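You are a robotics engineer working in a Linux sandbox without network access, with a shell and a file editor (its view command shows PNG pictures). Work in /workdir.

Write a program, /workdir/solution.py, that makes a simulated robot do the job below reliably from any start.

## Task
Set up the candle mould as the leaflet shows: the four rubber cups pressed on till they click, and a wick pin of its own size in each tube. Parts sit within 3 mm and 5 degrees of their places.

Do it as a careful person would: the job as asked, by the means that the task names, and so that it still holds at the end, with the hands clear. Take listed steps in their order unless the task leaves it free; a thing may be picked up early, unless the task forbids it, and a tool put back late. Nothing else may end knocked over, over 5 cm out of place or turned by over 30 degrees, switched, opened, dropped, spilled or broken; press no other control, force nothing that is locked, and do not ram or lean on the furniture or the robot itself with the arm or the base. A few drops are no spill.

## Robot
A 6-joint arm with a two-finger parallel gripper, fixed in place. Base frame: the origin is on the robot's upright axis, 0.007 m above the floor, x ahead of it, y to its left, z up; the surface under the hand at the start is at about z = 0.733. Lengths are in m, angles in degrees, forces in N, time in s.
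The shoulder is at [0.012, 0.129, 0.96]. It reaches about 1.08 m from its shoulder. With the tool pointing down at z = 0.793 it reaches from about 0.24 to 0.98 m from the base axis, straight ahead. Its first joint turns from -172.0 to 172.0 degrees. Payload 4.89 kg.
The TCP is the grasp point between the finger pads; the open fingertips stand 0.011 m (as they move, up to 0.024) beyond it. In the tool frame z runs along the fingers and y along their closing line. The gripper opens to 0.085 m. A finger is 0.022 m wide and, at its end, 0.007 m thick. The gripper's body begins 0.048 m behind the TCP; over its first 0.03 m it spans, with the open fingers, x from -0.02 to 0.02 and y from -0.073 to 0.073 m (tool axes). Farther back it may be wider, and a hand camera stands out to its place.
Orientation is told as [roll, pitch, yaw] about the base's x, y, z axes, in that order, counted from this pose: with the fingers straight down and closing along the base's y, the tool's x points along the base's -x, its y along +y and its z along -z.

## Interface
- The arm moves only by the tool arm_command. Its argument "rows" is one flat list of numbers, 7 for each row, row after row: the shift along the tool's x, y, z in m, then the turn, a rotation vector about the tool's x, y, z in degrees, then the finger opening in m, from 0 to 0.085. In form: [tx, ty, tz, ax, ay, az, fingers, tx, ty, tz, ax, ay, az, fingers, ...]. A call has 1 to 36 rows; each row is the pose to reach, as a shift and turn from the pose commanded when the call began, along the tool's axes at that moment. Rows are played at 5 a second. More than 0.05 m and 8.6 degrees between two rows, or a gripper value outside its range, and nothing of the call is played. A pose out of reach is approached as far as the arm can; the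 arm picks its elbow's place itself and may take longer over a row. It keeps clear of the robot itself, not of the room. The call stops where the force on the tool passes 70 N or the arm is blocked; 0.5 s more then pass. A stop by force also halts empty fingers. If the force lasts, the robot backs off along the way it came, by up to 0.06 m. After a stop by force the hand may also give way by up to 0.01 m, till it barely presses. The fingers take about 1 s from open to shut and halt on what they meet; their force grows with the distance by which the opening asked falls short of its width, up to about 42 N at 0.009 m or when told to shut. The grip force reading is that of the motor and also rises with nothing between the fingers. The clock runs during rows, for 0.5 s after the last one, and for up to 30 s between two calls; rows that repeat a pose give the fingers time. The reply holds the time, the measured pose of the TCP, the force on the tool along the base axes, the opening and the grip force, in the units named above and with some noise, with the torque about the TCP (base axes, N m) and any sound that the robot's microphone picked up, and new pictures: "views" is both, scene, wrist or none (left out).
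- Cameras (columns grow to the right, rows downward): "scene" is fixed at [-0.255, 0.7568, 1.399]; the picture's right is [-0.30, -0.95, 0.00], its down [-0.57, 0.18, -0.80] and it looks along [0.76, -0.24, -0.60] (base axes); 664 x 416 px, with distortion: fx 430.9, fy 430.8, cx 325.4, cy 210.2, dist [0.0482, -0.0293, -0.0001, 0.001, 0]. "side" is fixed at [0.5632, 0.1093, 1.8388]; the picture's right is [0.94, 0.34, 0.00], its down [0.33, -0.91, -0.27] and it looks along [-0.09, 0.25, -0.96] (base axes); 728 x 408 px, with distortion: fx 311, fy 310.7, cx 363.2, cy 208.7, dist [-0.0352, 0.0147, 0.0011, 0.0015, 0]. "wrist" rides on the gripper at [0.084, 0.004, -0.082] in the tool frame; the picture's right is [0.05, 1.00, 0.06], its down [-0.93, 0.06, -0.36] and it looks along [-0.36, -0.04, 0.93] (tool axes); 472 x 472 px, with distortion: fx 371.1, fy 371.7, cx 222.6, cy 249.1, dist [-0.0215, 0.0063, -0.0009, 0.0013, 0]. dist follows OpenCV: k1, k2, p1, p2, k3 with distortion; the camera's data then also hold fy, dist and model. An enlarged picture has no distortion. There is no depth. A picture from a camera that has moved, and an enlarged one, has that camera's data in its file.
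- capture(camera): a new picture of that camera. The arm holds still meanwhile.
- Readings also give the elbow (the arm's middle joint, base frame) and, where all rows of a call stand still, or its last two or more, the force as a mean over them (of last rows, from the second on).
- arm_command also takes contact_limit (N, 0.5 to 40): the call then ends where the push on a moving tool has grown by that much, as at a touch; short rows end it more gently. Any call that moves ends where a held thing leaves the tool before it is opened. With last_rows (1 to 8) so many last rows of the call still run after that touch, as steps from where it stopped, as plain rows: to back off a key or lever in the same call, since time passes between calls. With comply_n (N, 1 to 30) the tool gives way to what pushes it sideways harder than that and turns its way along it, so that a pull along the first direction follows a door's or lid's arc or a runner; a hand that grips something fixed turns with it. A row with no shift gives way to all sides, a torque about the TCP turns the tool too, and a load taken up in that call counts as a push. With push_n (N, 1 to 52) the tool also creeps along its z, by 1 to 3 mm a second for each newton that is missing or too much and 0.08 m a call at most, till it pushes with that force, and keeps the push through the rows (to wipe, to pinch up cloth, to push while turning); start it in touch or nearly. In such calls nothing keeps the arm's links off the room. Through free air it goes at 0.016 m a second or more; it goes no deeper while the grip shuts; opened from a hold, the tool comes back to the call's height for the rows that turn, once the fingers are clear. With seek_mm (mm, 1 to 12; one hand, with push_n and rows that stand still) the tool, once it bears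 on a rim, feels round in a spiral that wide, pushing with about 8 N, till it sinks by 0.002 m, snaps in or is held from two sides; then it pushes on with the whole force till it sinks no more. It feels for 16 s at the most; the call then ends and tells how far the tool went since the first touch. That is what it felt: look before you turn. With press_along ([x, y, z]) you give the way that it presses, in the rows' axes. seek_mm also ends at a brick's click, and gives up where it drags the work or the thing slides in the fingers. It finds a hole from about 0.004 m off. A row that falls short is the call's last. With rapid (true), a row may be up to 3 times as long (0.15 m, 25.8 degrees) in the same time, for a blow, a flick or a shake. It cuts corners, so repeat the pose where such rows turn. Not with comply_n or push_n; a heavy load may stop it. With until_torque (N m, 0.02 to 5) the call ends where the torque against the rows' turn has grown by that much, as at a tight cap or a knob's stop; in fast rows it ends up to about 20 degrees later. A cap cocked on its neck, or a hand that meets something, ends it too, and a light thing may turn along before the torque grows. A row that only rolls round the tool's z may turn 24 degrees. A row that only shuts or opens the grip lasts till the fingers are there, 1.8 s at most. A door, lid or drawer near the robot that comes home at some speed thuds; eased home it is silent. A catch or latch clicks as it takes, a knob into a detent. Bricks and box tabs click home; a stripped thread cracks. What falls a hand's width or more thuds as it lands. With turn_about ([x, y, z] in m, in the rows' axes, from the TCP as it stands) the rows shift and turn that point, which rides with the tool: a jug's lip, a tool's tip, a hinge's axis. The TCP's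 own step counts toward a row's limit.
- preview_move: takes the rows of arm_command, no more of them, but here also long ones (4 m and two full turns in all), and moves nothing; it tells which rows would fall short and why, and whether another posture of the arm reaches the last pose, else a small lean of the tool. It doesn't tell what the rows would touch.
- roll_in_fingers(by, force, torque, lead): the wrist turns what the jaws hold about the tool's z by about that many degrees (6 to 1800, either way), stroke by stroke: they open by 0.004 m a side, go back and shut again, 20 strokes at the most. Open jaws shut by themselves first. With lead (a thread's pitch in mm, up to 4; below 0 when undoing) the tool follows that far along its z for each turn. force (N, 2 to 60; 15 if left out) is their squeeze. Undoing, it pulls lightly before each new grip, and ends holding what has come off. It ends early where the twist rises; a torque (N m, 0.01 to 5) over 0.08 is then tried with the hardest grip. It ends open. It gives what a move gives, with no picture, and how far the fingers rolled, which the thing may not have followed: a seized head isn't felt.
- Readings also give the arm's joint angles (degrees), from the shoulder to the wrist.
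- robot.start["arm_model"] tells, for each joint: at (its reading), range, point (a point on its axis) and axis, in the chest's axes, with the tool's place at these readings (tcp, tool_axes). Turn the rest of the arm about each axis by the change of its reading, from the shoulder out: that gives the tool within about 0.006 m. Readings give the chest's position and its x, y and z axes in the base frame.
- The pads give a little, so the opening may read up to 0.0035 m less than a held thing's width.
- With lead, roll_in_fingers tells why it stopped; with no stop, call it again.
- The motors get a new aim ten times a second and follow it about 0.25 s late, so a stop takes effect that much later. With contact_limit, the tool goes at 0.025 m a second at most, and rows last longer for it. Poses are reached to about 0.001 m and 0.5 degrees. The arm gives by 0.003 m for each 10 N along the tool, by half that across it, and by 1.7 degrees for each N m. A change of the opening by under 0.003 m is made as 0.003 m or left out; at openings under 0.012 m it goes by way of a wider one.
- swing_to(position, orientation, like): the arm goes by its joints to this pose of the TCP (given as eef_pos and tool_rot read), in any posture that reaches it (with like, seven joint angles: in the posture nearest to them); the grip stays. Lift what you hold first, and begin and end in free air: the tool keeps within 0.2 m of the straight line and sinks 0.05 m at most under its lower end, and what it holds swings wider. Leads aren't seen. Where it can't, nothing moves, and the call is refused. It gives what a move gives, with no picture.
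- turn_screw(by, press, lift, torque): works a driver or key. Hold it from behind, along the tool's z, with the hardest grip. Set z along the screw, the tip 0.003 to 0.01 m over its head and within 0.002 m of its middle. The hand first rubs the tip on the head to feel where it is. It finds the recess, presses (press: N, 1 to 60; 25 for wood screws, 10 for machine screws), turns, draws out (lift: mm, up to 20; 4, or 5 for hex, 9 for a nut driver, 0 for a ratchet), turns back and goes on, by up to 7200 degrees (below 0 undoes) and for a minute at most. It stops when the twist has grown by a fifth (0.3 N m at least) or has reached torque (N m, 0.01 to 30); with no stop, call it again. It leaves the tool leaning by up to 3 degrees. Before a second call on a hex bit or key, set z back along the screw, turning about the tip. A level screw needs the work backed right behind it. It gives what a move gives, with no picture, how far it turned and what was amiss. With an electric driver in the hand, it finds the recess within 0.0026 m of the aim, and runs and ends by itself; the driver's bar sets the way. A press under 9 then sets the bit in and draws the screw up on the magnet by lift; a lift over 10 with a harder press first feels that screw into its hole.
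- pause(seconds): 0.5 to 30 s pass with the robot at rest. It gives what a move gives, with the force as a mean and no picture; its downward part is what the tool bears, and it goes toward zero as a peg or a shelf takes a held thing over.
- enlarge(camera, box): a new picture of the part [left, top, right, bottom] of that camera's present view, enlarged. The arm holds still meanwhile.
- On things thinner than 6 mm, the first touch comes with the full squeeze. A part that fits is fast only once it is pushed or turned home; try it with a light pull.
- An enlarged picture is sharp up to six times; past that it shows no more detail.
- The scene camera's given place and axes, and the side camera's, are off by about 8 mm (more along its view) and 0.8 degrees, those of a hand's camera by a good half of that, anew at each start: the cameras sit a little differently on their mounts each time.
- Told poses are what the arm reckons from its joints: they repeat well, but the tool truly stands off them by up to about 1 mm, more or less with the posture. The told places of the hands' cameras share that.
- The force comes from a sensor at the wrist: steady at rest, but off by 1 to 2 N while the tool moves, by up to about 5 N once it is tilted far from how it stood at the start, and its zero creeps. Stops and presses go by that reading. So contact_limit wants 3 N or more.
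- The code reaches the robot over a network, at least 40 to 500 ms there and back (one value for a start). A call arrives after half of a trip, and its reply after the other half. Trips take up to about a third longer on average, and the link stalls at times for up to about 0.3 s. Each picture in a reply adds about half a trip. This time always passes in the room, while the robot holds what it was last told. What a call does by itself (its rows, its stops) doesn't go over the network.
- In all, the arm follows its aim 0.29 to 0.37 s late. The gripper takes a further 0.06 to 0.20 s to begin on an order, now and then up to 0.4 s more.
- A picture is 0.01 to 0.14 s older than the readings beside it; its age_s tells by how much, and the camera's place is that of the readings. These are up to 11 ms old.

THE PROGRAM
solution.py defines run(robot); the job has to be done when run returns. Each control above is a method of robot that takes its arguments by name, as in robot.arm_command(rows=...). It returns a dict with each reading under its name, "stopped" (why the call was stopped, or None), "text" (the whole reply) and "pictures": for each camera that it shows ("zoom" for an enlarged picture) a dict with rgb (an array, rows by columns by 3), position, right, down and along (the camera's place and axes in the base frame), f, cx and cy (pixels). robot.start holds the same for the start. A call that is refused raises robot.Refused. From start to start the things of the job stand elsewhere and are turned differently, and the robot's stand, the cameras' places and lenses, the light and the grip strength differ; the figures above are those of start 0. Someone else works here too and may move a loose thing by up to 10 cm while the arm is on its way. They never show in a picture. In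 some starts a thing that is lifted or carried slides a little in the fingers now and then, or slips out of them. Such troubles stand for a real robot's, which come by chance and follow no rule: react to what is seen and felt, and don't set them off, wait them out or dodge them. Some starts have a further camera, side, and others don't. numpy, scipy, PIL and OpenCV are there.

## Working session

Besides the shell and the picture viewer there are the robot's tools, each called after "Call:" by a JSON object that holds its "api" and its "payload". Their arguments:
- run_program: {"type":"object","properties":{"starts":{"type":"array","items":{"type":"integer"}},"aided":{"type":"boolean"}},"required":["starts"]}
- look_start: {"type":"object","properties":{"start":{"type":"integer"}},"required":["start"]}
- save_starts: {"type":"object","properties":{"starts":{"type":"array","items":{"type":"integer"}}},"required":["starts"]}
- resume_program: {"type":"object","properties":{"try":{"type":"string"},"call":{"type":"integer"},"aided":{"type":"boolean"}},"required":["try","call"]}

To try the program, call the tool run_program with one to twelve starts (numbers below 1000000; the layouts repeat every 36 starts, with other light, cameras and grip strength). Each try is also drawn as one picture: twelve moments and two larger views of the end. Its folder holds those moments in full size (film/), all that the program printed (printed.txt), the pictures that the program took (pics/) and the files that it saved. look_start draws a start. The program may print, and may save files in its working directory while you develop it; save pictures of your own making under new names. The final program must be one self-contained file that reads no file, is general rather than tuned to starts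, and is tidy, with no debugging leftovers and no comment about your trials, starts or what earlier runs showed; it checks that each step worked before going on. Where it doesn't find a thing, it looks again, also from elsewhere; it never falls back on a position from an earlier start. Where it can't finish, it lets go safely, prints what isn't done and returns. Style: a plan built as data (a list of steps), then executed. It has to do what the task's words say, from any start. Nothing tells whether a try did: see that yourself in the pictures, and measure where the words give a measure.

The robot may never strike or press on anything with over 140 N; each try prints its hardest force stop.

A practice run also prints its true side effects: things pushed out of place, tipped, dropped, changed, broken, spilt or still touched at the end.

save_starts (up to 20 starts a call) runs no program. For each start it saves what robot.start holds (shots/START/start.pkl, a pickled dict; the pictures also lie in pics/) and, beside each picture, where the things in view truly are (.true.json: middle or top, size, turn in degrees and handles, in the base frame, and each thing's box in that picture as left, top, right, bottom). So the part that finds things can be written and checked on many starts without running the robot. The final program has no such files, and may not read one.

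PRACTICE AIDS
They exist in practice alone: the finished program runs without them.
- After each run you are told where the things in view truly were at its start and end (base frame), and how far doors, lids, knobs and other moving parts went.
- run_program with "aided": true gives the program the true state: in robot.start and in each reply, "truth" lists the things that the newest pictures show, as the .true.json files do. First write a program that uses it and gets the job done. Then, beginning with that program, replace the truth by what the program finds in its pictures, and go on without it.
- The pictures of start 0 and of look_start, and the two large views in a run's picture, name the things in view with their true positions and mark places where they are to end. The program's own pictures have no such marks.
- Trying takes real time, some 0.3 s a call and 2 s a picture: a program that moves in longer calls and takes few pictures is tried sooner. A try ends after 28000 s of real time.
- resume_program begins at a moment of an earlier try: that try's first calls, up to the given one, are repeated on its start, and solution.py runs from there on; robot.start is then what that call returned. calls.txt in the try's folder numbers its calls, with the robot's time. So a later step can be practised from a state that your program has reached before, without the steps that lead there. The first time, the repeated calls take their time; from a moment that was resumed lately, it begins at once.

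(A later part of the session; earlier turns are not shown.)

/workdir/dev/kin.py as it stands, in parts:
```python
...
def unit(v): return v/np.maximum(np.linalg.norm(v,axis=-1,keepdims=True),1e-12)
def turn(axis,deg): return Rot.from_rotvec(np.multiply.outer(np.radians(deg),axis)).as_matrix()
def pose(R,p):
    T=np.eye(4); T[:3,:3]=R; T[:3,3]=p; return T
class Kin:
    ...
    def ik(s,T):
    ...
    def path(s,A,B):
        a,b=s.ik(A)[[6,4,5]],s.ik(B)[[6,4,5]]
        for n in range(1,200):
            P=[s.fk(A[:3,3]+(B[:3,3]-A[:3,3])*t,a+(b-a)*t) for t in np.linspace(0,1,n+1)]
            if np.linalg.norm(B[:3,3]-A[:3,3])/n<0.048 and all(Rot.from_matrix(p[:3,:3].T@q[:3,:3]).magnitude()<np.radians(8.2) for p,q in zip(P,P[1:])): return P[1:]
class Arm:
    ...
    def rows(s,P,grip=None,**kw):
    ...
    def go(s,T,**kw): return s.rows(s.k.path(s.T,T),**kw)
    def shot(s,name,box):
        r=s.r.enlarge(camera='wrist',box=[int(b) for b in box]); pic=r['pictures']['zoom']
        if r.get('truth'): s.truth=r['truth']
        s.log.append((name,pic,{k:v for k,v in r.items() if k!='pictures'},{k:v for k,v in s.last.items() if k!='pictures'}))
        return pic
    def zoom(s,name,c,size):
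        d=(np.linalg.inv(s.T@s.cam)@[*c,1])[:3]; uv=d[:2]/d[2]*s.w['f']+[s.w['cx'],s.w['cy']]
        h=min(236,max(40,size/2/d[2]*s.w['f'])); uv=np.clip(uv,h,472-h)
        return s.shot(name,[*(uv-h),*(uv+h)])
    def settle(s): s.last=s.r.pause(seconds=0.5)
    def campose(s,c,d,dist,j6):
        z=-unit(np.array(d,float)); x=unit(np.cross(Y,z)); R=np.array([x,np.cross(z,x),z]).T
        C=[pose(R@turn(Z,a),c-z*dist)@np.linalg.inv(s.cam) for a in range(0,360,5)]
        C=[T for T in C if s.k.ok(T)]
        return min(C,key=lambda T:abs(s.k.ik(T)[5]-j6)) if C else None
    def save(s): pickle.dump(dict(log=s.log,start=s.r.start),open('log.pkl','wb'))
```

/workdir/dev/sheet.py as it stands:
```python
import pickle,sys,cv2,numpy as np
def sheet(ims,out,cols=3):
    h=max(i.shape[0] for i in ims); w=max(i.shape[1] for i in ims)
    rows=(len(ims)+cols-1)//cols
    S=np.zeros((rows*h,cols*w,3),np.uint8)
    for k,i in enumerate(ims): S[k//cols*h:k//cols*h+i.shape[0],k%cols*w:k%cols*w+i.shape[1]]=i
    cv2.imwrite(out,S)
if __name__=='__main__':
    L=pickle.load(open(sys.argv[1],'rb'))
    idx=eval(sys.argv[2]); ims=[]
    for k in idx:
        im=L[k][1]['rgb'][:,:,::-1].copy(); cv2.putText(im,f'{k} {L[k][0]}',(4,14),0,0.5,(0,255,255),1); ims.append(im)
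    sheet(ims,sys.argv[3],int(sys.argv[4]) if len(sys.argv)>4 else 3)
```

View /workdir/v/a.png

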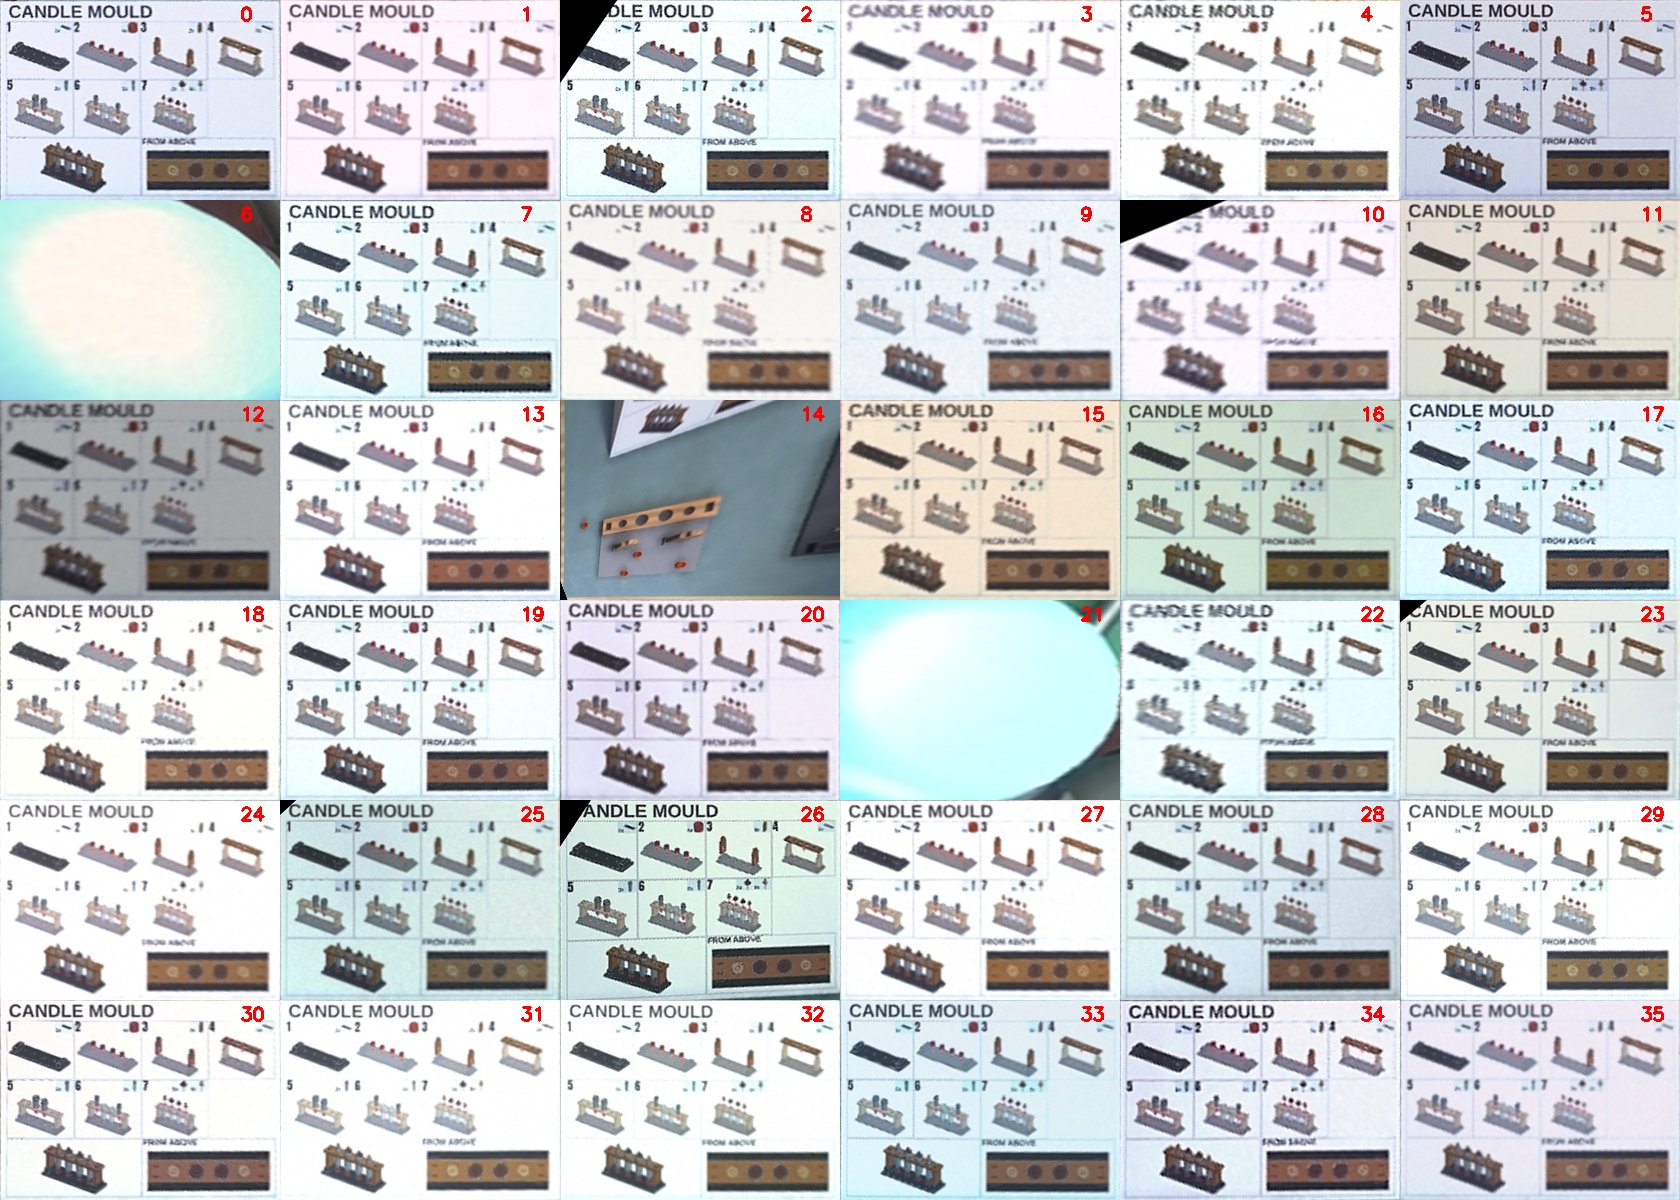

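Call:
{"api": "run_program", "payload": {"starts": [1,4,14,21], "aided": true}}

```text
start 1: the program ran to its end; ended at 55 s after 60 calls; force stops 0; side effects: none; picture: runs/004_start1/film.png
truly, at the start (base frame, m): candle mould base middle [0.514, 0.515, 0.754], turned -44.0 degrees; oak upright middle [0.238, 0.816, 0.801], turned 133.0 degrees; oak upright middle [0.355, 0.72, 0.801], turned 133.0 degrees; holed rail middle [0.364, 0.824, 0.76], turned -47.0 degrees; slim pewter tube middle [0.535, 0.319, 0.751], turned -80.0 degrees; slim wick pin middle [0.659, 0.234, 0.747], turned -108.0 degrees; stout pewter tube middle [0.932, 0.316, 0.794], turned 10.0 degrees; stout wick pin middle [0.841, 0.142, 0.759], turned -105.0 degrees; stout pewter tube middle [0.696, 0.223, 0.794], turned 145.0 degrees; stout wick pin middle [0.931, 0.27, 0.75], turned -125.0 degrees; slim pewter tube middle [0.69, 0.353, 0.759], turned -126.0 degrees; slim wick pin middle [0.609, 0.223, 0.754], turned -62.0 degrees; rubber cup middle [0.163, 0.792, 0.754], turned -118.0 degrees; rubber cup middle [0.312, 0.67, 0.754], turned 56.0 degrees; rubber cup middle [0.299, 0.806, 0.754], turned 120.0 degrees; rubber cup middle [0.385, 0.625, 0.746], turned 33.0 degrees
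truly, at the end (base frame, m): candle mould base middle [0.514, 0.515, 0.754], turned -44.0 degrees; oak upright middle [0.238, 0.816, 0.801], turned 133.0 degrees; oak upright middle [0.355, 0.72, 0.801], turned 133.0 degrees; holed rail middle [0.364, 0.824, 0.76], turned -47.0 degrees; slim pewter tube middle [0.535, 0.319, 0.751], turned -80.0 degrees; slim wick pin middle [0.659, 0.234, 0.747], turned -108.0 degrees; stout pewter tube middle [0.932, 0.316, 0.794], turned 10.0 degrees; stout wick pin middle [0.841, 0.142, 0.759], turned -105.0 degrees; stout pewter tube middle [0.696, 0.223, 0.794], turned 145.0 degrees; stout wick pin middle [0.931, 0.27, 0.75], turned -125.0 degrees; slim pewter tube middle [0.69, 0.353, 0.759], turned -126.0 degrees; slim wick pin middle [0.609, 0.223, 0.754], turned -62.0 degrees; rubber cup middle [0.163, 0.792, 0.754], turned -118.0 degrees; rubber cup middle [0.312, 0.67, 0.754], turned 56.0 degrees; rubber cup middle [0.299, 0.806, 0.754], turned 120.0 degrees; rubber cup middle [0.385, 0.625, 0.746], turned 33.0 degrees
bearings 17.813213808058908 85.37258058704016 {'o': array([0.06, 0.  , 0.96]), 'a': np.float64(0.4249771921260536), 'b': np.float64(0.3920096171648475), 'lat': np.float64(0.13399128999999999), 'd5': np.float64(0.100031), 'L': np.float64(0.24206402999999999)}
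move 26 {} err [-0.3  0.4 -0. ] [-0.1   0.04  0.07] F [0.4, -0.6, -0.6] 0.0853 None 6.1 real 4.6
[-0.3  0.6  0.2] [  19.5   17.7   74.4  119.9   91.9 -168.   -27.8] [19.5, 17.7, 0.0, 74.4, 119.9, 92.0, -168.0]
move 4 {} err [-0.7 -0.2 -0. ] [-0.4   0.04  0.07] F [0.9, 0.1, 0.0] 0.0853 None 10.1 real 1.4
[-0.4 -0.6  0.1] [  33.    18.6   73.3  119.7   91.5 -169.3  -27.8] [33.0, 18.6, 0.0, 73.3, 119.7, 91.5, -169.3]
move 4 {} err [ 0.4 -1.   0.3] [ 0.34  0.12 -0.21] F [0.2, -0.8, 0.3] 0.0853 None 15.1 real 1.9
[ 0.4 -1.   0.2] [  46.    19.7   71.9  119.6   90.  -171.3  -28. ] [46.0, 19.7, 0.0, 71.8, 119.5, 90.0, -171.3]
move 4 {} err [-0.3 -0.2  0.2] [-0.14  0.15  0.15] F [0.4, -0.3, -0.2] 0.0853 None 19.1 real 1.3
[-0.  -0.4  0.3] [  60.5   21.9   68.7  118.6   92.5 -166.9  -27.9] [60.5, 21.9, 0.0, 68.7, 118.6, 92.4, -166.9]
move 4 {} err [-0.8 -0.3 -0.1] [-0.16 -0.38 -0.17] F [-0.4, -1.1, 0.3] 0.0853 None 23.1 real 1.6
[-0.3 -0.4  0.1] [  73.4   23.8   65.8  117.1   91.5 -169.   -27.5] [73.4, 23.8, 0.0, 65.8, 117.2, 91.4, -169.1]
cal [  41.   18.  108.  154.   95. -163.  -27.] [0.476 0.507 0.967]
move 10 {} err [-0.1  2.5 -1.2] [ 0.3   0.03 -0.11] F [0.9, -0.3, -0.5] 0.0853 None 29.2 real 2.7
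cal [ 63.  39.  82. 118. 141. -93.   3.] [0.421 0.598 0.93 ]
move 8 {} err [ 1.1 -1.4 -0.6] [ 0.1   0.06 -0.04] F [0.8, 0.9, -0.3] 0.0853 None 35.0 real 2.5
cal [ 35.  18.  97. 117.  89.  -1.  -2.] [0.47  0.454 0.957]
move 17 {} err [-1.3  0.8  0.6] [0.12 0.15 0.32] F [-0.4, -0.2, 0.4] 0.0853 None 42.5 real 3.7
cal [21. 58. 34. 51. 69. -1. 41.] [0.615 0.453 0.935]
move 7 {} err [-0.1  0.2  0.4] [ 0.24 -0.21 -0.3 ] F [-1.8, -0.9, -0.4] 0.0853 None 47.3 real 1.8
cal [ 20.  14. 114. 138.  56.  91. -10.] [0.482 0.438 0.953]
move 12 {} err [-0.5  1.   0.8] [-0.06 -0.14  0.17] F [-0.7, -1.0, 0.2] 0.0853 None 53.0 real 2.2

start 4: the program ran to its end; ended at 45 s after 60 calls; force stops 0; side effects: none; picture: runs/004_start4/film.png
truly, at the start (base frame, m): candle mould base middle [0.67, 0.439, 0.752], turned 22.0 degrees; oak upright middle [0.317, 0.731, 0.798], turned 137.0 degrees; oak upright middle [0.418, 0.638, 0.798], turned 137.0 degrees; holed rail middle [0.419, 0.741, 0.758], turned -43.0 degrees; slim pewter tube middle [0.682, 0.226, 0.749], turned 67.0 degrees; slim wick pin middle [0.707, 0.153, 0.751], turned 72.0 degrees; stout pewter tube middle [1.063, 0.32, 0.754], turned 119.0 degrees; stout wick pin middle [0.802, 0.106, 0.748], turned -150.0 degrees; stout pewter tube middle [0.985, 0.146, 0.791], turned 162.0 degrees; stout wick pin middle [0.932, 0.109, 0.757], turned 24.0 degrees; slim pewter tube middle [0.766, 0.318, 0.757], turned 33.0 degrees; slim wick pin middle [0.816, 0.252, 0.759], turned 65.0 degrees; rubber cup middle [0.157, 0.713, 0.744], turned -149.0 degrees; rubber cup middle [0.39, 0.544, 0.752], turned -124.0 degrees; rubber cup middle [0.441, 0.59, 0.752], turned 84.0 degrees; rubber cup middle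 [0.386, 0.686, 0.752], turned -163.0 degrees
truly, at the end (base frame, m): candle mould base middle [0.67, 0.439, 0.752], turned 22.0 degrees; oak upright middle [0.317, 0.731, 0.798], turned 137.0 degrees; oak upright middle [0.418, 0.638, 0.798], turned 137.0 degrees; holed rail middle [0.419, 0.741, 0.758], turned -43.0 degrees; slim pewter tube middle [0.682, 0.226, 0.749], turned 67.0 degrees; slim wick pin middle [0.707, 0.153, 0.751], turned 72.0 degrees; stout pewter tube middle [1.063, 0.32, 0.754], turned 119.0 degrees; stout wick pin middle [0.802, 0.106, 0.748], turned -150.0 degrees; stout pewter tube middle [0.985, 0.146, 0.791], turned 162.0 degrees; stout wick pin middle [0.932, 0.109, 0.757], turned 24.0 degrees; slim pewter tube middle [0.766, 0.318, 0.757], turned 33.0 degrees; slim wick pin middle [0.816, 0.252, 0.759], turned 65.0 degrees; rubber cup middle [0.39, 0.544, 0.752], turned -124.0 degrees; rubber cup middle [0.441, 0.59, 0.752], turned 84.0 degrees; rubber cup middle [0.386, 0.686, 0.752], turned -163.0 degrees; tube board middle [0.829, 0.256, 0.761], turned -43.0 degrees
bearings 0.481030823782618 80.74046718604993 {'o': array([ 5.970e-02, -1.000e-04,  9.599e-01]), 'a': np.float64(0.4250279665872465), 'b': np.float64(0.39199220655505873), 'lat': np.float64(0.13425444), 'd5': np.float64(0.10001068000000005), 'L': np.float64(0.2420500600000001)}
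move 25 {} err [ 0.4 -0.2 -0.4] [ 0.04  0.03 -0.18] F [0.4, 0.0, -0.8] 0.0853 None 5.8 real 4.6
[ 0.1  0.1 -0.4] [   0.7   17.5   74.8  119.9   92.4 -167.2  -27.6] [0.8, 17.4, 0.0, 74.9, 120.0, 92.5, -167.1]
move 5 {} err [ 0.3  0.8 -0.3] [-0.19 -0.14  0.28] F [0.4, -0.3, -0.5] 0.0853 None 9.1 real 1.3
[ 0.4  0.3 -0.1] [  17.4   18.1   73.9  119.4   90.9 -169.6  -27.4] [17.5, 18.0, 0.0, 74.0, 119.4, 90.9, -169.6]
move 5 {} err [-0.9 -0.5 -0.4] [-0.12  0.12 -0.28] F [-0.1, -0.5, -0.1] 0.0853 None 12.4 real 1.3
[-0.8 -0.6 -0.2] [  35.1   19.3   72.3  119.3   92.  -168.   -27.6] [35.1, 19.3, 0.0, 72.3, 119.3, 92.0, -167.9]
move 5 {} err [-0.   0.2 -0.3] [-0.36 -0.16  0.01] F [-0.8, -0.6, -0.1] 0.0853 None 15.8 real 1.4
[ 0.1  0.2 -0.2] [  51.5   21.2   69.5  118.2   90.6 -170.8  -27.4] [51.5, 21.2, 0.0, 69.5, 118.1, 90.7, -170.8]
move 5 {} err [0.7 0.1 0.5] [ 0.1  -0.15  0.1 ] F [-0.4, -0.8, 0.5] 0.0853 None 20.0 real 2.0
[0.7 0.1 0.4] [  68.3   23.6   66.1  117.1   91.2 -169.1  -27.4] [68.3, 23.6, 0.0, 66.1, 117.1, 91.2, -169.1]
cal [  28.   25.   97.  150.   93. -165.  -27.] [0.635 0.436 0.964]
move 12 {} err [ 0.4  0.9 -0.1] [ 0.04  0.24 -0.02] F [-0.3, -0.1, -0.4] 0.0853 None 25.6 real 3.2
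cal [ 49.  47.  68. 113. 141. -92.   2.] [0.599 0.537 0.929]
move 9 {} err [-0.2  0.6  0.5] [ 0.13 -0.1  -0.21] F [1.6, -0.7, -0.6] 0.0853 None 29.9 real 2.1
cal [ 23.  26.  86. 115.  88.   1.  -2.] [0.612 0.387 0.952]
move 17 {} err [-0.  -0.5  0.2] [-0.31  0.04  0.06] F [-0.3, 0.1, 0.2] 0.0853 None 35.6 real 3.4
cal [ 7. 66. 21. 46. 58. 21. 41.] [0.745 0.345 0.93 ]
move 9 {} err [ 0.4 -1.3  0.4] [-0.13 -0.24  0.19] F [-2.5, -1.4, 1.8] 0.0853 None 39.8 real 1.9
cal [ 10.  23. 102. 135.  57.  92. -11.] [0.625 0.374 0.952]
move 8 {} err [-0.3  0.7  0.1] [ 0.15 -0.26  0.04] F [-1.2, -1.2, 0.9] 0.0853 None 43.8 real 1.8

start 14: the program ran to its end; ended at 43 s after 60 calls; force stops 0; side effects: none; picture: runs/004_start14/film.png
truly, at the start (base frame, m): candle mould base middle [0.688, -0.002, 0.746], turned 3.0 degrees; oak upright middle [0.624, 0.416, 0.793], turned 91.0 degrees; oak upright middle [0.627, 0.277, 0.793], turned 91.0 degrees; holed rail middle [0.703, 0.348, 0.752], turned -89.0 degrees; slim pewter tube middle [0.522, -0.19, 0.743], turned 173.0 degrees; slim wick pin middle [0.625, -0.167, 0.75], turned -165.0 degrees; stout pewter tube middle [0.73, -0.48, 0.786], turned 109.0 degrees; stout wick pin middle [0.631, -0.343, 0.754], turned 10.0 degrees; stout pewter tube middle [0.517, -0.424, 0.786], turned -96.0 degrees; stout wick pin middle [0.759, -0.375, 0.742], turned 152.0 degrees; slim pewter tube middle [0.488, -0.245, 0.743], turned -161.0 degrees; slim wick pin middle [0.665, -0.118, 0.742], turned 92.0 degrees; rubber cup middle [0.723, 0.545, 0.738], turned -144.0 degrees; rubber cup middle [0.524, 0.397, 0.746], turned -77.0 degrees; rubber cup middle [0.59, 0.367, 0.746], turned 17.0 degrees; rubber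 cup middle [0.543, 0.249, 0.746], turned -47.0 degrees
truly, at the end (base frame, m): candle mould base middle [0.688, -0.002, 0.746], turned 3.0 degrees; oak upright middle [0.624, 0.416, 0.793], turned 91.0 degrees; oak upright middle [0.627, 0.277, 0.793], turned 91.0 degrees; holed rail middle [0.703, 0.348, 0.752], turned -89.0 degrees; slim pewter tube middle [0.522, -0.19, 0.743], turned 173.0 degrees; slim wick pin middle [0.625, -0.167, 0.75], turned -165.0 degrees; stout pewter tube middle [0.73, -0.48, 0.786], turned 109.0 degrees; stout wick pin middle [0.631, -0.343, 0.754], turned 10.0 degrees; stout pewter tube middle [0.517, -0.424, 0.786], turned -96.0 degrees; stout wick pin middle [0.759, -0.375, 0.742], turned 152.0 degrees; slim pewter tube middle [0.488, -0.245, 0.743], turned -161.0 degrees; slim wick pin middle [0.665, -0.118, 0.742], turned 92.0 degrees; rubber cup middle [0.723, 0.545, 0.738], turned -144.0 degrees; rubber cup middle [0.524, 0.397, 0.746], turned -77.0 degrees; rubber cup middle [0.59, 0.367, 0.746], turned 17.0 degrees; rubber cup middle [0.543, 0.249, 0.746], turned -47.0 degrees
bearings 15.551276363329661 31.85701110545672 {'o': array([5.99e-02, 1.00e-04, 9.60e-01]), 'a': np.float64(0.42500373383639), 'b': np.float64(0.39191704177543885), 'lat': np.float64(0.13398191999999998), 'd5': np.float64(0.10002653), 'L': np.float64(0.24204626999999998)}
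move 25 {} err [-0.2 -0.1 -0.4] [ 0.06  0.02 -0.04] F [0.6, 1.3, 0.7] 0.0851 None 5.8 real 4.2
[ 0.1  0.2 -0.6] [  17.5   17.7   75.3  121.    97.1 -168.5  -28. ] [17.5, 17.7, 0.0, 75.2, 120.9, 97.1, -168.5]
move 1 {} err [-0.2 -0.   0.3] [ 0.06 -0.08 -0.04] F [0.3, 1.0, 0.8] 0.0851 None 9.0 real 0.8
[-0.1 -0.   0.3] [  17.6   17.7   75.1  120.8   97.2 -168.4  -28. ] [17.6, 17.7, 0.0, 75.1, 120.7, 97.2, -168.4]
move 1 {} err [ 0.3 -0.2  0.2] [ 0.06  0.02 -0.04] F [0.2, 1.2, 0.6] 0.0851 None 11.8 real 0.7
[ 0.3 -0.2  0.2] [  17.7   17.7   75.1  120.8   97.2 -168.4  -28. ] [17.7, 17.7, 0.0, 75.1, 120.7, 97.2, -168.3]
move 1 {} err [0.1 0.5 0.3] [ 0.06  0.02 -0.04] F [0.3, 1.0, 0.6] 0.0851 None 14.6 real 0.8
[0.1 0.5 0.3] [  17.9   17.8   75.   120.8   97.3 -168.2  -28. ] [17.9, 17.8, 0.0, 75.0, 120.7, 97.3, -168.2]
move 1 {} err [-0.7  0.1 -0.1] [ 0.06  0.02 -0.04] F [0.7, 1.2, 1.1] 0.0851 None 17.4 real 0.8
[-0.5 -0.  -0.3] [  18.    17.7   75.2  120.9   97.3 -168.1  -27.9] [17.9, 17.7, 0.0, 75.2, 120.8, 97.3, -168.1]
cal [  -9.   12.  119.  158.   99. -165.  -28.] [0.652 0.006 0.956]
move 9 {} err [-1.8 -0.9  1.2] [0.01 0.12 0.23] F [0.7, 0.4, 0.2] 0.0851 None 21.8 real 2.0
cal [ 16.  32.  95. 120. 143. -91.   8.] [0.669 0.115 0.923]
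move 8 {} err [ 0.5  0.9 -0. ] [ 0.18  0.01 -0.22] F [0.6, -2.4, -1.4] 0.0851 None 26.0 real 1.9
cal [-21.  11. 108. 119.  77.   1.   1.] [ 0.614 -0.01   0.946]
move 19 {} err [-1.1  0.1 -0.1] [ 0.31 -0.04  0.56] F [0.3, 0.3, 0.6] 0.0851 None 32.4 real 3.5
cal [-30.  49.  53.  58.  64.   0.  44.] [ 0.719 -0.109  0.928]
move 6 {} err [ 0.4 -0.4 -0.7] [-0.03  0.19  0.02] F [-1.0, 0.6, 0.5] 0.0851 None 36.5 real 1.7
cal [-33.   9. 124. 146.  53.  88. -13.] [ 0.623 -0.037  0.946]
move 11 {} err [-0.6  0.2  0.2] [-0.08  0.19 -0.06] F [0.0, 2.2, 0.9] 0.0851 None 41.3 real 2.1

start 21: the program ran to its end; ended at 54 s after 60 calls; force stops 0; side effects: none; picture: runs/004_start21/film.png
truly, at the start (base frame, m): candle mould base middle [0.539, 0.529, 0.76], turned -132.0 degrees; oak upright middle [0.227, 0.832, 0.804], turned 136.0 degrees; oak upright middle [0.321, 0.741, 0.804], turned 136.0 degrees; holed rail middle [0.325, 0.839, 0.766], turned -44.0 degrees; slim pewter tube middle [0.617, 0.436, 0.763], turned -85.0 degrees; slim wick pin middle [0.73, 0.338, 0.767], turned -61.0 degrees; stout pewter tube middle [0.836, 0.178, 0.797], turned 149.0 degrees; stout wick pin middle [0.731, 0.14, 0.756], turned 17.0 degrees; stout pewter tube middle [0.929, 0.352, 0.797], turned -104.0 degrees; stout wick pin middle [0.672, 0.181, 0.756], turned -60.0 degrees; slim pewter tube middle [0.592, 0.282, 0.757], turned 116.0 degrees; slim wick pin middle [0.582, 0.401, 0.769], turned -150.0 degrees; rubber cup middle [0.14, 0.803, 0.76], turned -172.0 degrees; rubber cup middle [0.337, 0.694, 0.76], turned -59.0 degrees; rubber cup middle [0.374, 0.662, 0.753], turned 143.0 degrees; rubber cup middle [0.233, 0.703, 0.76], turned -58.0 degrees
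truly, at the end (base frame, m): candle mould base middle [0.539, 0.529, 0.76], turned -132.0 degrees; oak upright middle [0.227, 0.832, 0.804], turned 136.0 degrees; oak upright middle [0.321, 0.741, 0.804], turned 136.0 degrees; holed rail middle [0.325, 0.839, 0.766], turned -44.0 degrees; slim pewter tube middle [0.617, 0.436, 0.763], turned -85.0 degrees; slim wick pin middle [0.73, 0.338, 0.767], turned -61.0 degrees; stout pewter tube middle [0.836, 0.178, 0.797], turned 149.0 degrees; stout wick pin middle [0.731, 0.14, 0.756], turned 17.0 degrees; stout pewter tube middle [0.929, 0.352, 0.797], turned -104.0 degrees; stout wick pin middle [0.672, 0.181, 0.756], turned -60.0 degrees; slim pewter tube middle [0.592, 0.282, 0.757], turned 116.0 degrees; slim wick pin middle [0.582, 0.401, 0.769], turned -150.0 degrees; rubber cup middle [0.14, 0.803, 0.76], turned -172.0 degrees; rubber cup middle [0.337, 0.694, 0.76], turned -59.0 degrees; rubber cup middle [0.374, 0.662, 0.753], turned 143.0 degrees; rubber cup middle [0.233, 0.703, 0.76], turned -58.0 degrees
bearings -4.807972960126077 87.60094101091714 {'o': array([0.06  , 0.    , 0.9601]), 'a': np.float64(0.4250030799693846), 'b': np.float64(0.39205605006672073), 'lat': np.float64(0.13397885), 'd5': np.float64(0.09999841000000002), 'L': np.float64(0.24199148999999998)}
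move 26 {} err [ 0.  -1.2 -0.1] [ 0.22 -0.07  0.01] F [-0.7, 0.1, -1.1] 0.0853 None 6.0 real 4.2
[-0.3 -0.9 -0.2] [  -4.5   18.2   71.6  114.4   95.1 -167.   -24.6] [-4.5, 18.2, 0.0, 71.5, 114.4, 95.1, -167.1]
move 6 {} err [-0.3  0.4 -1.4] [-0.34 -0.47 -0.07] F [-0.6, 0.1, -0.2] 0.0853 None 10.4 real 1.7
[-0.3  0.4 -0.4] [  16.4   19.3   69.8  113.    95.6 -166.4  -23.9] [16.4, 19.4, 0.0, 69.7, 113.0, 95.7, -166.4]
move 6 {} err [-0.9 -0.1 -0.8] [-0.04  0.33 -0.08] F [0.1, 0.0, -0.4] 0.0853 None 14.9 real 1.6
[-0.5 -0.5 -0.9] [  36.9   20.6   68.5  113.8   95.9 -166.   -24.7] [36.9, 20.6, 0.0, 68.5, 113.8, 95.9, -165.9]
move 6 {} err [-0.2  0.  -0.1] [-0.38  0.03  0.01] F [0.3, -0.3, 0.2] 0.0853 None 19.3 real 1.8
[-0.3 -0.1  0.3] [  57.1   23.2   64.5  112.1   96.2 -165.6  -24.4] [57.1, 23.2, 0.0, 64.5, 112.1, 96.1, -165.7]
move 6 {} err [-0.4 -1.1  0.3] [ 0.39 -0.28 -0.35] F [0.3, -0.3, 0.1] 0.0853 None 23.9 real 1.9
[-0.3 -1.2  0.3] [  76.4   25.9   60.4  110.6   95.1 -166.6  -24.2] [76.4, 26.0, 0.0, 60.3, 110.5, 95.1, -166.6]
cal [  40.   20.  101.  145.   97. -163.  -24.] [0.505 0.514 0.978]
move 11 {} err [ 0.3 -1.2  1.2] [0.09 0.23 0.28] F [-0.7, 0.2, -0.1] 0.0853 None 29.6 real 2.4
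cal [ 62.  41.  74. 109. 139. -91.   7.] [0.443 0.608 0.943]
move 8 {} err [-0.4  0.6 -0.4] [-0.2   0.13 -0.25] F [-0.8, 0.6, -1.0] 0.0853 None 34.5 real 1.7
cal [ 33.  19.  95. 119.  84.   1.  -4.] [0.489 0.469 0.967]
move 17 {} err [ 0.3 -0.2 -0.3] [-0.03 -0.14 -0.01] F [0.6, 0.1, -0.2] 0.0853 None 41.2 real 3.0
cal [21. 62. 25. 49. 66. -1. 38.] [0.639 0.471 0.949]
move 6 {} err [ 0.1 -0.4  0.1] [-0.12 -0.06 -0.07] F [1.7, -0.8, 0.6] 0.0853 None 45.7 real 1.6
cal [ 21.  17. 108. 137.  59.  89. -13.] [0.514 0.456 0.967]
move 11 {} err [-0.7  0.5 -0.1] [-0.05 -0.08  0.18] F [1.3, -0.1, 0.5] 0.0853 None 51.1 real 2.2
```

```bash
cd /workdir; cat > dev/st.py <<'E'
import pickle,sys,cv2,numpy as np
def stitch(pics):
    f=np.mean([p['f'] for p in pics])
    lo=np.min([[-p['cx']/p['f'],-p['cy']/p['f']] for p in pics],0); hi=np.max([[(471-p['cx'])/p['f'],(471-p['cy'])/p['f']] for p in pics],0)
    w,h=((hi-lo)*f).astype(int); c=-lo*f
    acc=np.zeros((h,w,3),np.float32); W=np.zeros((h,w),np.float32)
    r=np.minimum(np.arange(472),np.arange(472)[::-1]).astype(np.float32)+0.01; wt=np.outer(r,r)
    for p in pics:
        k=f/p['f']; M=np.array([[k,0,c[0]-k*p['cx']],[0,k,c[1]-k*p['cy']]])
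        ww=cv2.warpAffine(wt,M,(w,h))
        acc+=cv2.warpAffine(p['rgb'],M,(w,h),borderMode=cv2.BORDER_REPLICATE)*ww[...,None]; W+=ww
    return (acc/np.maximum(W,1e-9)[...,None]).astype(np.uint8),f,c
if __name__=='__main__':
    from sheet import sheet
    ims=[]
    for s,k in [(4,0),(21,28)]:
        L=pickle.load(open(f'runs/004_start{s}/log.pkl','rb'))['log']
        ims.append(stitch([l[1] for l in L[k:k+4]])[0][:,:,::-1])
        for l in L[k:k+4]: print({a:b for a,b in l[1].items() if a!='rgb'})
    sheet(ims,'v/a.png',2)
    names={}
    for l in pickle.load(open(f'runs/004_start4/log.pkl','rb'))['log']:
        for t in l[2].get('truth',[]): names[t['name']]=t
    for n,t in names.items():
        if not any(w in n for w in ('pin','pewter','cup','oak','rail','base')): print(t)
E
python3 dev/st.py
```

```text
{'position': array([0.8107, 0.1214, 1.2895]), 'right': array([-0.2566, -0.9665, -0.003 ]), 'down': array([-9.665e-01,  2.566e-01, -9.000e-04]), 'along': array([ 0.0017,  0.0027, -1.    ]), 'f': 669.7, 'cx': 443.0, 'cy': 455.9, 'age_s': 0.03}
{'position': array([0.8107, 0.1214, 1.2895]), 'right': array([-0.2566, -0.9665, -0.003 ]), 'down': array([-9.665e-01,  2.566e-01, -9.000e-04]), 'along': array([ 0.0017,  0.0027, -1.    ]), 'f': 670.1, 'cx': 442.9, 'cy': 14.5, 'age_s': 0.05}
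{'position': array([0.8107, 0.1214, 1.2895]), 'right': array([-0.2566, -0.9665, -0.003 ]), 'down': array([-9.665e-01,  2.566e-01, -9.000e-04]), 'along': array([ 0.0017,  0.0027, -1.    ]), 'f': 667.9, 'cx': 3.9, 'cy': 455.9, 'age_s': 0.047}
{'position': array([0.8107, 0.1214, 1.2895]), 'right': array([-0.2566, -0.9665, -0.003 ]), 'down': array([-9.665e-01,  2.566e-01, -9.000e-04]), 'along': array([ 0.0017,  0.0027, -1.    ]), 'f': 668.5, 'cx': 3.8, 'cy': 14.5, 'age_s': 0.044}
{'position': array([0.4248, 0.4165, 1.0366]), 'right': array([-0.5791,  0.8106,  0.0871]), 'down': array([0.7318, 0.4698, 0.4939]), 'along': array([ 0.3594,  0.3498, -0.8652]), 'f': 692.7, 'cx': 444.5, 'cy': 444.9, 'age_s': 0.021}
{'position': array([0.4248, 0.4165, 1.0366]), 'right': array([-0.5791,  0.8106,  0.0871]), 'down': array([0.7317, 0.4698, 0.4939]), 'along': array([ 0.3594,  0.3498, -0.8652]), 'f': 693.4, 'cx': 444.7, 'cy': 3.9, 'age_s': 0.032}
{'position': array([0.4248, 0.4165, 1.0366]), 'right': array([-0.5792,  0.8106,  0.0871]), 'down': array([0.7317, 0.4698, 0.494 ]), 'along': array([ 0.3594,  0.3498, -0.8651]), 'f': 692.7, 'cx': 4.7, 'cy': 444.9, 'age_s': 0.03}
{'position': array([0.4248, 0.4165, 1.0366]), 'right': array([-0.5791,  0.8106,  0.0871]), 'down': array([0.7317, 0.4698, 0.494 ]), 'along': array([ 0.3594,  0.3498, -0.8651]), 'f': 693.2, 'cx': 4.5, 'cy': 4.0, 'age_s': 0.041}
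```

View /workdir/v/a.png

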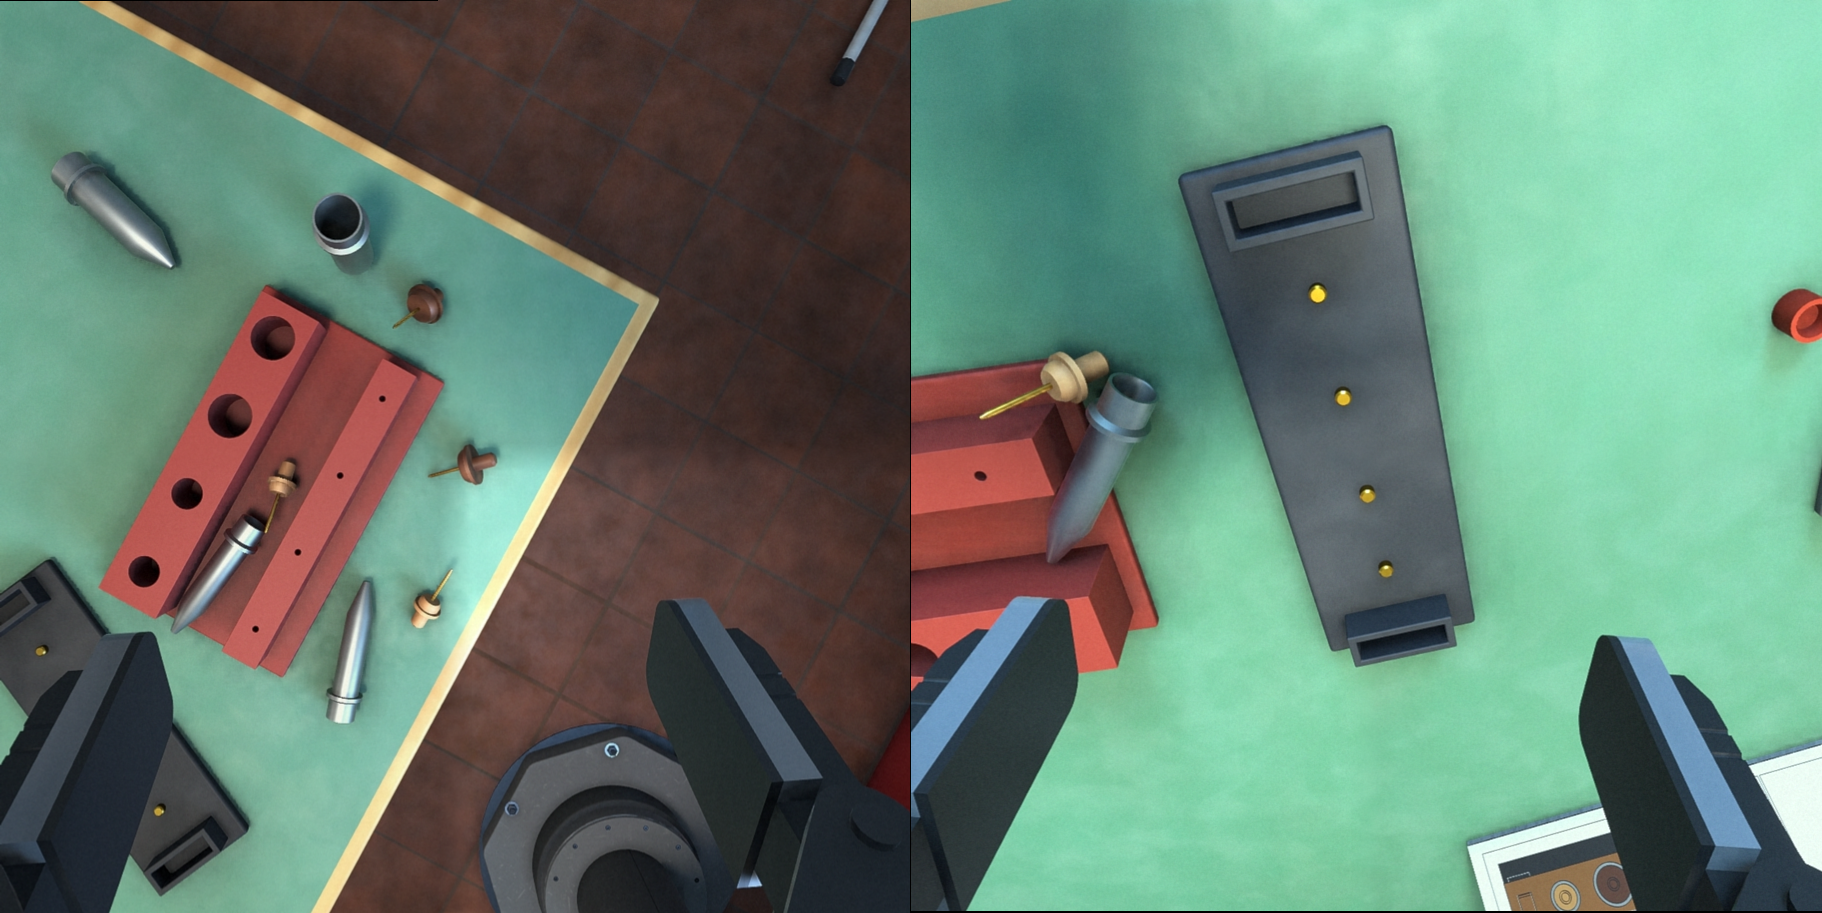

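```bash
cd /workdir; cat dev/kin.py > solution.py; cat >> solution.py <<'E'
import sys
def run(robot):
    sys.stdout=open('out.txt','w',buffering=1)
    A=Arm(robot); T=robot.start['truth']
    g=lambda n:[t for t in T if n in t['name']]
    def views(name,c,size,dist,dirs,extra=()):
        c=np.array(c); az=np.degrees(np.arctan2(c[1],c[0]))
        for tilt,bear,j6 in dirs:
            P=A.campose(c,turn(Z,az+bear)@turn(Y,tilt)@Z,dist,j6)
            if P is None or P[2,3]<0.875: print('skip',name,tilt,bear); continue
            A.go(P); A.settle()
            if size>0: A.zoom(name,c,size)
            else:
                for x in (0,228):
                    for y in (0,228): A.shot(name,[x,y,x+244,y+244])
            for n,cc,ss in extra: A.zoom(n,cc,ss)
    b=g('base')[0]; c=np.array(b['centre']); ax=turn(Z,b['yaw'])@X
    D=[(0,0,-165),(30,90,-90),(40,180,0),(30,-90,90),(15,180,90)]
    views('cal',c,0,0.32,D,[('sock',c+ax*0.11,0.09),('sock',c-ax*0.11,0.09)])
    u=g('upright')[1]; r=g('rail')[0]; ra=turn(Z,r['yaw'])@X; rc=np.array(r['centre'])
    views('tray',[0.33,0.76,0.77],0,0.36,D[::-1],[('upright',u['centre'],0.12),('cup',g('cup')[1]['centre'],0.04),('rail',rc+ra*0.08,0.14),('rail',rc-ra*0.08,0.14)])
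    views('rack',[0.66,0.28,0.76],0,0.36,D,[('slim tube',g('slim pewter')[0]['centre'],0.13),('stout tube',g('stout pewter')[1]['centre'],0.12),('slim pin',g('slim wick')[1]['centre'],0.07),('slim pin',g('slim wick')[0]['centre'],0.07)])
    views('stout pin',g('stout wick')[0]['centre'],0.07,0.3,D[::-1],[('stout pin',g('stout wick')[1]['centre'],0.07)])
    sc=robot.start['pictures']['scene']
    def scene(name,c,size):
        d=np.array(c)-sc['position']; z=d@sc['along']; uv=np.array([d@sc['right'],d@sc['down']])/z*sc['f']+[sc['cx'],sc['cy']]; h=size/2/z*sc['f']
        r=robot.enlarge(camera='scene',box=[int(v) for v in (*(uv-h),*(uv+h))]); A.log.append((name,r['pictures']['zoom'],{}, {k:v for k,v in A.last.items() if k!='pictures'}))
    p=np.array([0.45,0.5,1.0]); x=unit(sc['position']-p); y=unit(np.cross(-Z,x)); R=np.array([x,y,np.cross(x,y)]).T
    for k,(a,ws) in enumerate(((180,(0.085,0.05,0.02,0.0)),(90,(0.03,)))):
        P=pose(R@turn(Z,a),p); print(A.k.ik(P)); A.go(P)
        for w in ws:
            A.rows([A.T]*3,grip=w); scene('hand',p-R[:,2]*0.08,0.26)
            for x in (0,228): A.shot('fing',[x,228,x+244,472])
    A.go(pose(np.diag([-1.,1,-1]),[0.45,0.5,0.95])); A.settle()
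    T0=A.T; cmd=T0.copy()
    for d in [(0,0,0)]*3+[(0.3,0,0)]*5+[(0,0.3,0)]*3+[(0,0,1)]*3+[(-2,0,0),(2,0,0),(0,0,20),(0,0,-20),(0,0,20),(0,0,-20),(0,0,0),(0,0,0)]:
        A.last=robot.arm_command(rows=[d[0]/1000,d[1]/1000,d[2]/1000,0,0,0,A.grip]); cmd=cmd@pose(np.eye(3),np.array(d)/1000)
        e1=(A.T-cmd)[:3,3]*1000; r1=A.last['tool_rot']; A.settle()
        print(d,e1.round(1),r1,((A.T-cmd)[:3,3]*1000).round(1),A.last['tool_rot'])
    print(A.last['text'])
    A.save()
E
```

```text
(no output)
```

Call:
{"api": "run_program", "payload": {"starts": [1], "aided": true}}

```text
start 1: the program ran to its end; ended at 205 s after 228 calls; force stops 0; side effects: none; picture: runs/005_start1/film.png
truly, at the start (base frame, m): candle mould base middle [0.514, 0.515, 0.754], turned -44.0 degrees; oak upright middle [0.238, 0.816, 0.801], turned 133.0 degrees; oak upright middle [0.355, 0.72, 0.801], turned 133.0 degrees; holed rail middle [0.364, 0.824, 0.76], turned -47.0 degrees; slim pewter tube middle [0.535, 0.319, 0.751], turned -80.0 degrees; slim wick pin middle [0.659, 0.234, 0.747], turned -108.0 degrees; stout pewter tube middle [0.932, 0.316, 0.794], turned 10.0 degrees; stout wick pin middle [0.841, 0.142, 0.759], turned -105.0 degrees; stout pewter tube middle [0.696, 0.223, 0.794], turned 145.0 degrees; stout wick pin middle [0.931, 0.27, 0.75], turned -125.0 degrees; slim pewter tube middle [0.69, 0.353, 0.759], turned -126.0 degrees; slim wick pin middle [0.609, 0.223, 0.754], turned -62.0 degrees; rubber cup middle [0.163, 0.792, 0.754], turned -118.0 degrees; rubber cup middle [0.312, 0.67, 0.754], turned 56.0 degrees; rubber cup middle [0.299, 0.806, 0.754], turned 120.0 degrees; rubber cup middle [0.385, 0.625, 0.746], turned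 33.0 degrees
truly, at the end (base frame, m): candle mould base middle [0.514, 0.515, 0.754], turned -44.0 degrees; oak upright middle [0.238, 0.816, 0.801], turned 133.0 degrees; oak upright middle [0.355, 0.72, 0.801], turned 133.0 degrees; holed rail middle [0.364, 0.824, 0.76], turned -47.0 degrees; slim pewter tube middle [0.535, 0.319, 0.751], turned -80.0 degrees; slim wick pin middle [0.659, 0.234, 0.747], turned -108.0 degrees; stout pewter tube middle [0.932, 0.316, 0.794], turned 10.0 degrees; stout wick pin middle [0.841, 0.142, 0.759], turned -105.0 degrees; stout pewter tube middle [0.696, 0.223, 0.794], turned 145.0 degrees; stout wick pin middle [0.931, 0.27, 0.75], turned -125.0 degrees; slim pewter tube middle [0.69, 0.353, 0.759], turned -126.0 degrees; slim wick pin middle [0.609, 0.223, 0.754], turned -62.0 degrees; rubber cup middle [0.163, 0.792, 0.754], turned -118.0 degrees; rubber cup middle [0.312, 0.67, 0.754], turned 56.0 degrees; rubber cup middle [0.299, 0.806, 0.754], turned 120.0 degrees; rubber cup middle [0.385, 0.625, 0.746], turned 33.0 degrees
```

```bash
cd /workdir; grep -v ^move runs/005_start1/out.txt; python3 - <<'E'
import pickle,sys
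sys.path.insert(0,'dev')
from sheet import sheet
L=pickle.load(open('runs/005_start1/log.pkl','rb'))['log']
sheet([l[1]['rgb'][:,100:-100,::-1] for l in L if l[0]=='hand']+[l[1]['rgb'][:,:,::-1] for l in L if l[0]=='fing'][4:5],'v/a.png',3)
E
```

```text
[  26.3372688    21.34396833   89.75482407   97.48903552   54.35004601
 -112.55778487   13.60975688]
[ 26.3372688   21.34396833  89.75482407  97.48903552  54.35004601
 157.44221513  13.60975688]
(0, 0, 0) [ 0.   0.  -0.1] [0.2, 0.2, -0.1] [ 0.   0.  -0.1] [0.2, 0.2, -0.1]
(0, 0, 0) [ 0.   0.  -0.1] [0.2, 0.2, -0.1] [ 0.   0.  -0.1] [0.2, 0.2, -0.1]
(0, 0, 0) [ 0.   0.  -0.1] [0.2, 0.2, -0.1] [ 0.   0.  -0.1] [0.2, 0.2, -0.1]
(0.3, 0, 0) [ 0.3 -0.  -0. ] [0.2, 0.2, -0.1] [ 0.3 -0.  -0.1] [0.2, 0.2, -0.1]
(0.3, 0, 0) [-0.4 -0.   0.2] [0.2, 0.2, -0.1] [-0.1 -0.1 -0. ] [0.2, 0.2, -0.1]
(0.3, 0, 0) [ 0.2 -0.1 -0. ] [0.2, 0.2, -0.1] [ 0.2 -0.1  0.1] [0.2, 0.2, -0.1]
(0.3, 0, 0) [ 0.5 -0.1 -0. ] [0.2, 0.2, -0.1] [ 0.5 -0.1  0.1] [0.2, 0.2, -0.1]
(0.3, 0, 0) [ 0.8 -0.1 -0. ] [0.2, 0.2, -0.1] [ 0.8 -0.1 -0. ] [0.2, 0.2, -0.1]
(0, 0.3, 0) [-0.3  0.3  0.2] [0.2, 0.2, -0.1] [-0.3  0.2  0.2] [0.2, 0.2, -0.1]
(0, 0.3, 0) [-0.3 -0.1  0.2] [0.2, 0.2, -0.1] [-0.3 -0.1  0.2] [0.2, 0.2, -0.1]
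(0, 0.3, 0) [-0.3 -0.4  0.2] [0.2, 0.2, -0.1] [-0.3 -0.3  0.2] [0.2, 0.2, -0.1]
(0, 0, 1) [ 0.  -0.2  0.1] [0.2, 0.2, -0.1] [ 0.  -0.2  0.1] [0.2, 0.2, -0.1]
(0, 0, 1) [-0.1 -0.1 -0.1] [0.2, 0.2, -0.1] [-0.1 -0.1 -0.1] [0.2, 0.2, -0.1]
(0, 0, 1) [-0.1 -0.3 -0.2] [0.2, 0.2, -0.1] [-0.1 -0.3 -0.1] [0.2, 0.2, -0.1]
(-2, 0, 0) [ 0.2  0.1 -0.1] [0.2, 0.2, -0.1] [0.2 0.2 0.1] [0.2, 0.2, -0.1]
(2, 0, 0) [-0.3 -0.3  0.4] [0.2, 0.2, -0.1] [-0.2 -0.3  0.3] [0.2, 0.2, -0.1]
(0, 0, 20) [-0.2 -0.2 -0. ] [0.2, 0.2, -0.1] [-0.2 -0.3 -0. ] [0.2, 0.2, -0.1]
(0, 0, -20) [-0.3 -0.   0.5] [0.2, 0.1, -0.1] [-0.3 -0.   0.1] [0.2, 0.2, -0.1]
(0, 0, 20) [-0.3 -0.3 -0.1] [0.2, 0.2, -0.1] [-0.3 -0.3 -0. ] [0.2, 0.2, -0.1]
(0, 0, -20) [-0.5 -0.2  0.4] [0.2, 0.1, -0.1] [-0.6 -0.2 -0. ] [0.2, 0.2, -0.1]
(0, 0, 0) [-0.6 -0.2  0.1] [0.2, 0.2, -0.1] [-0.6 -0.2  0.1] [0.2, 0.2, -0.1]
(0, 0, 0) [-0.6 -0.2  0.1] [0.2, 0.2, -0.1] [-0.6 -0.2  0.1] [0.2, 0.2, -0.1]
time_s: 204.7
eef_pos: [0.448, 0.5011, 0.9468]
tool_rot: [0.2, 0.2, -0.1]
force: [-0.4, -0.2, 0.2]
mean force: [-0.46, -0.15, 0.07]
wrist_torque: [0.04, -0.06, 0.0]
grip_width: 0.03
gripper_force: 0.0
joint angles: [39.9, 22.6, 0.0, 92.1, 114.6, 89.7, 40.0]
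elbow: [0.181, 0.1101, 1.3519]
chest position: [0.0, -0.0, 0.96]
chest axes: [[1.0, 0.0, 0.0], [0.0, 1.0, 0.0], [0.0, 0.0, 1.0]]
```

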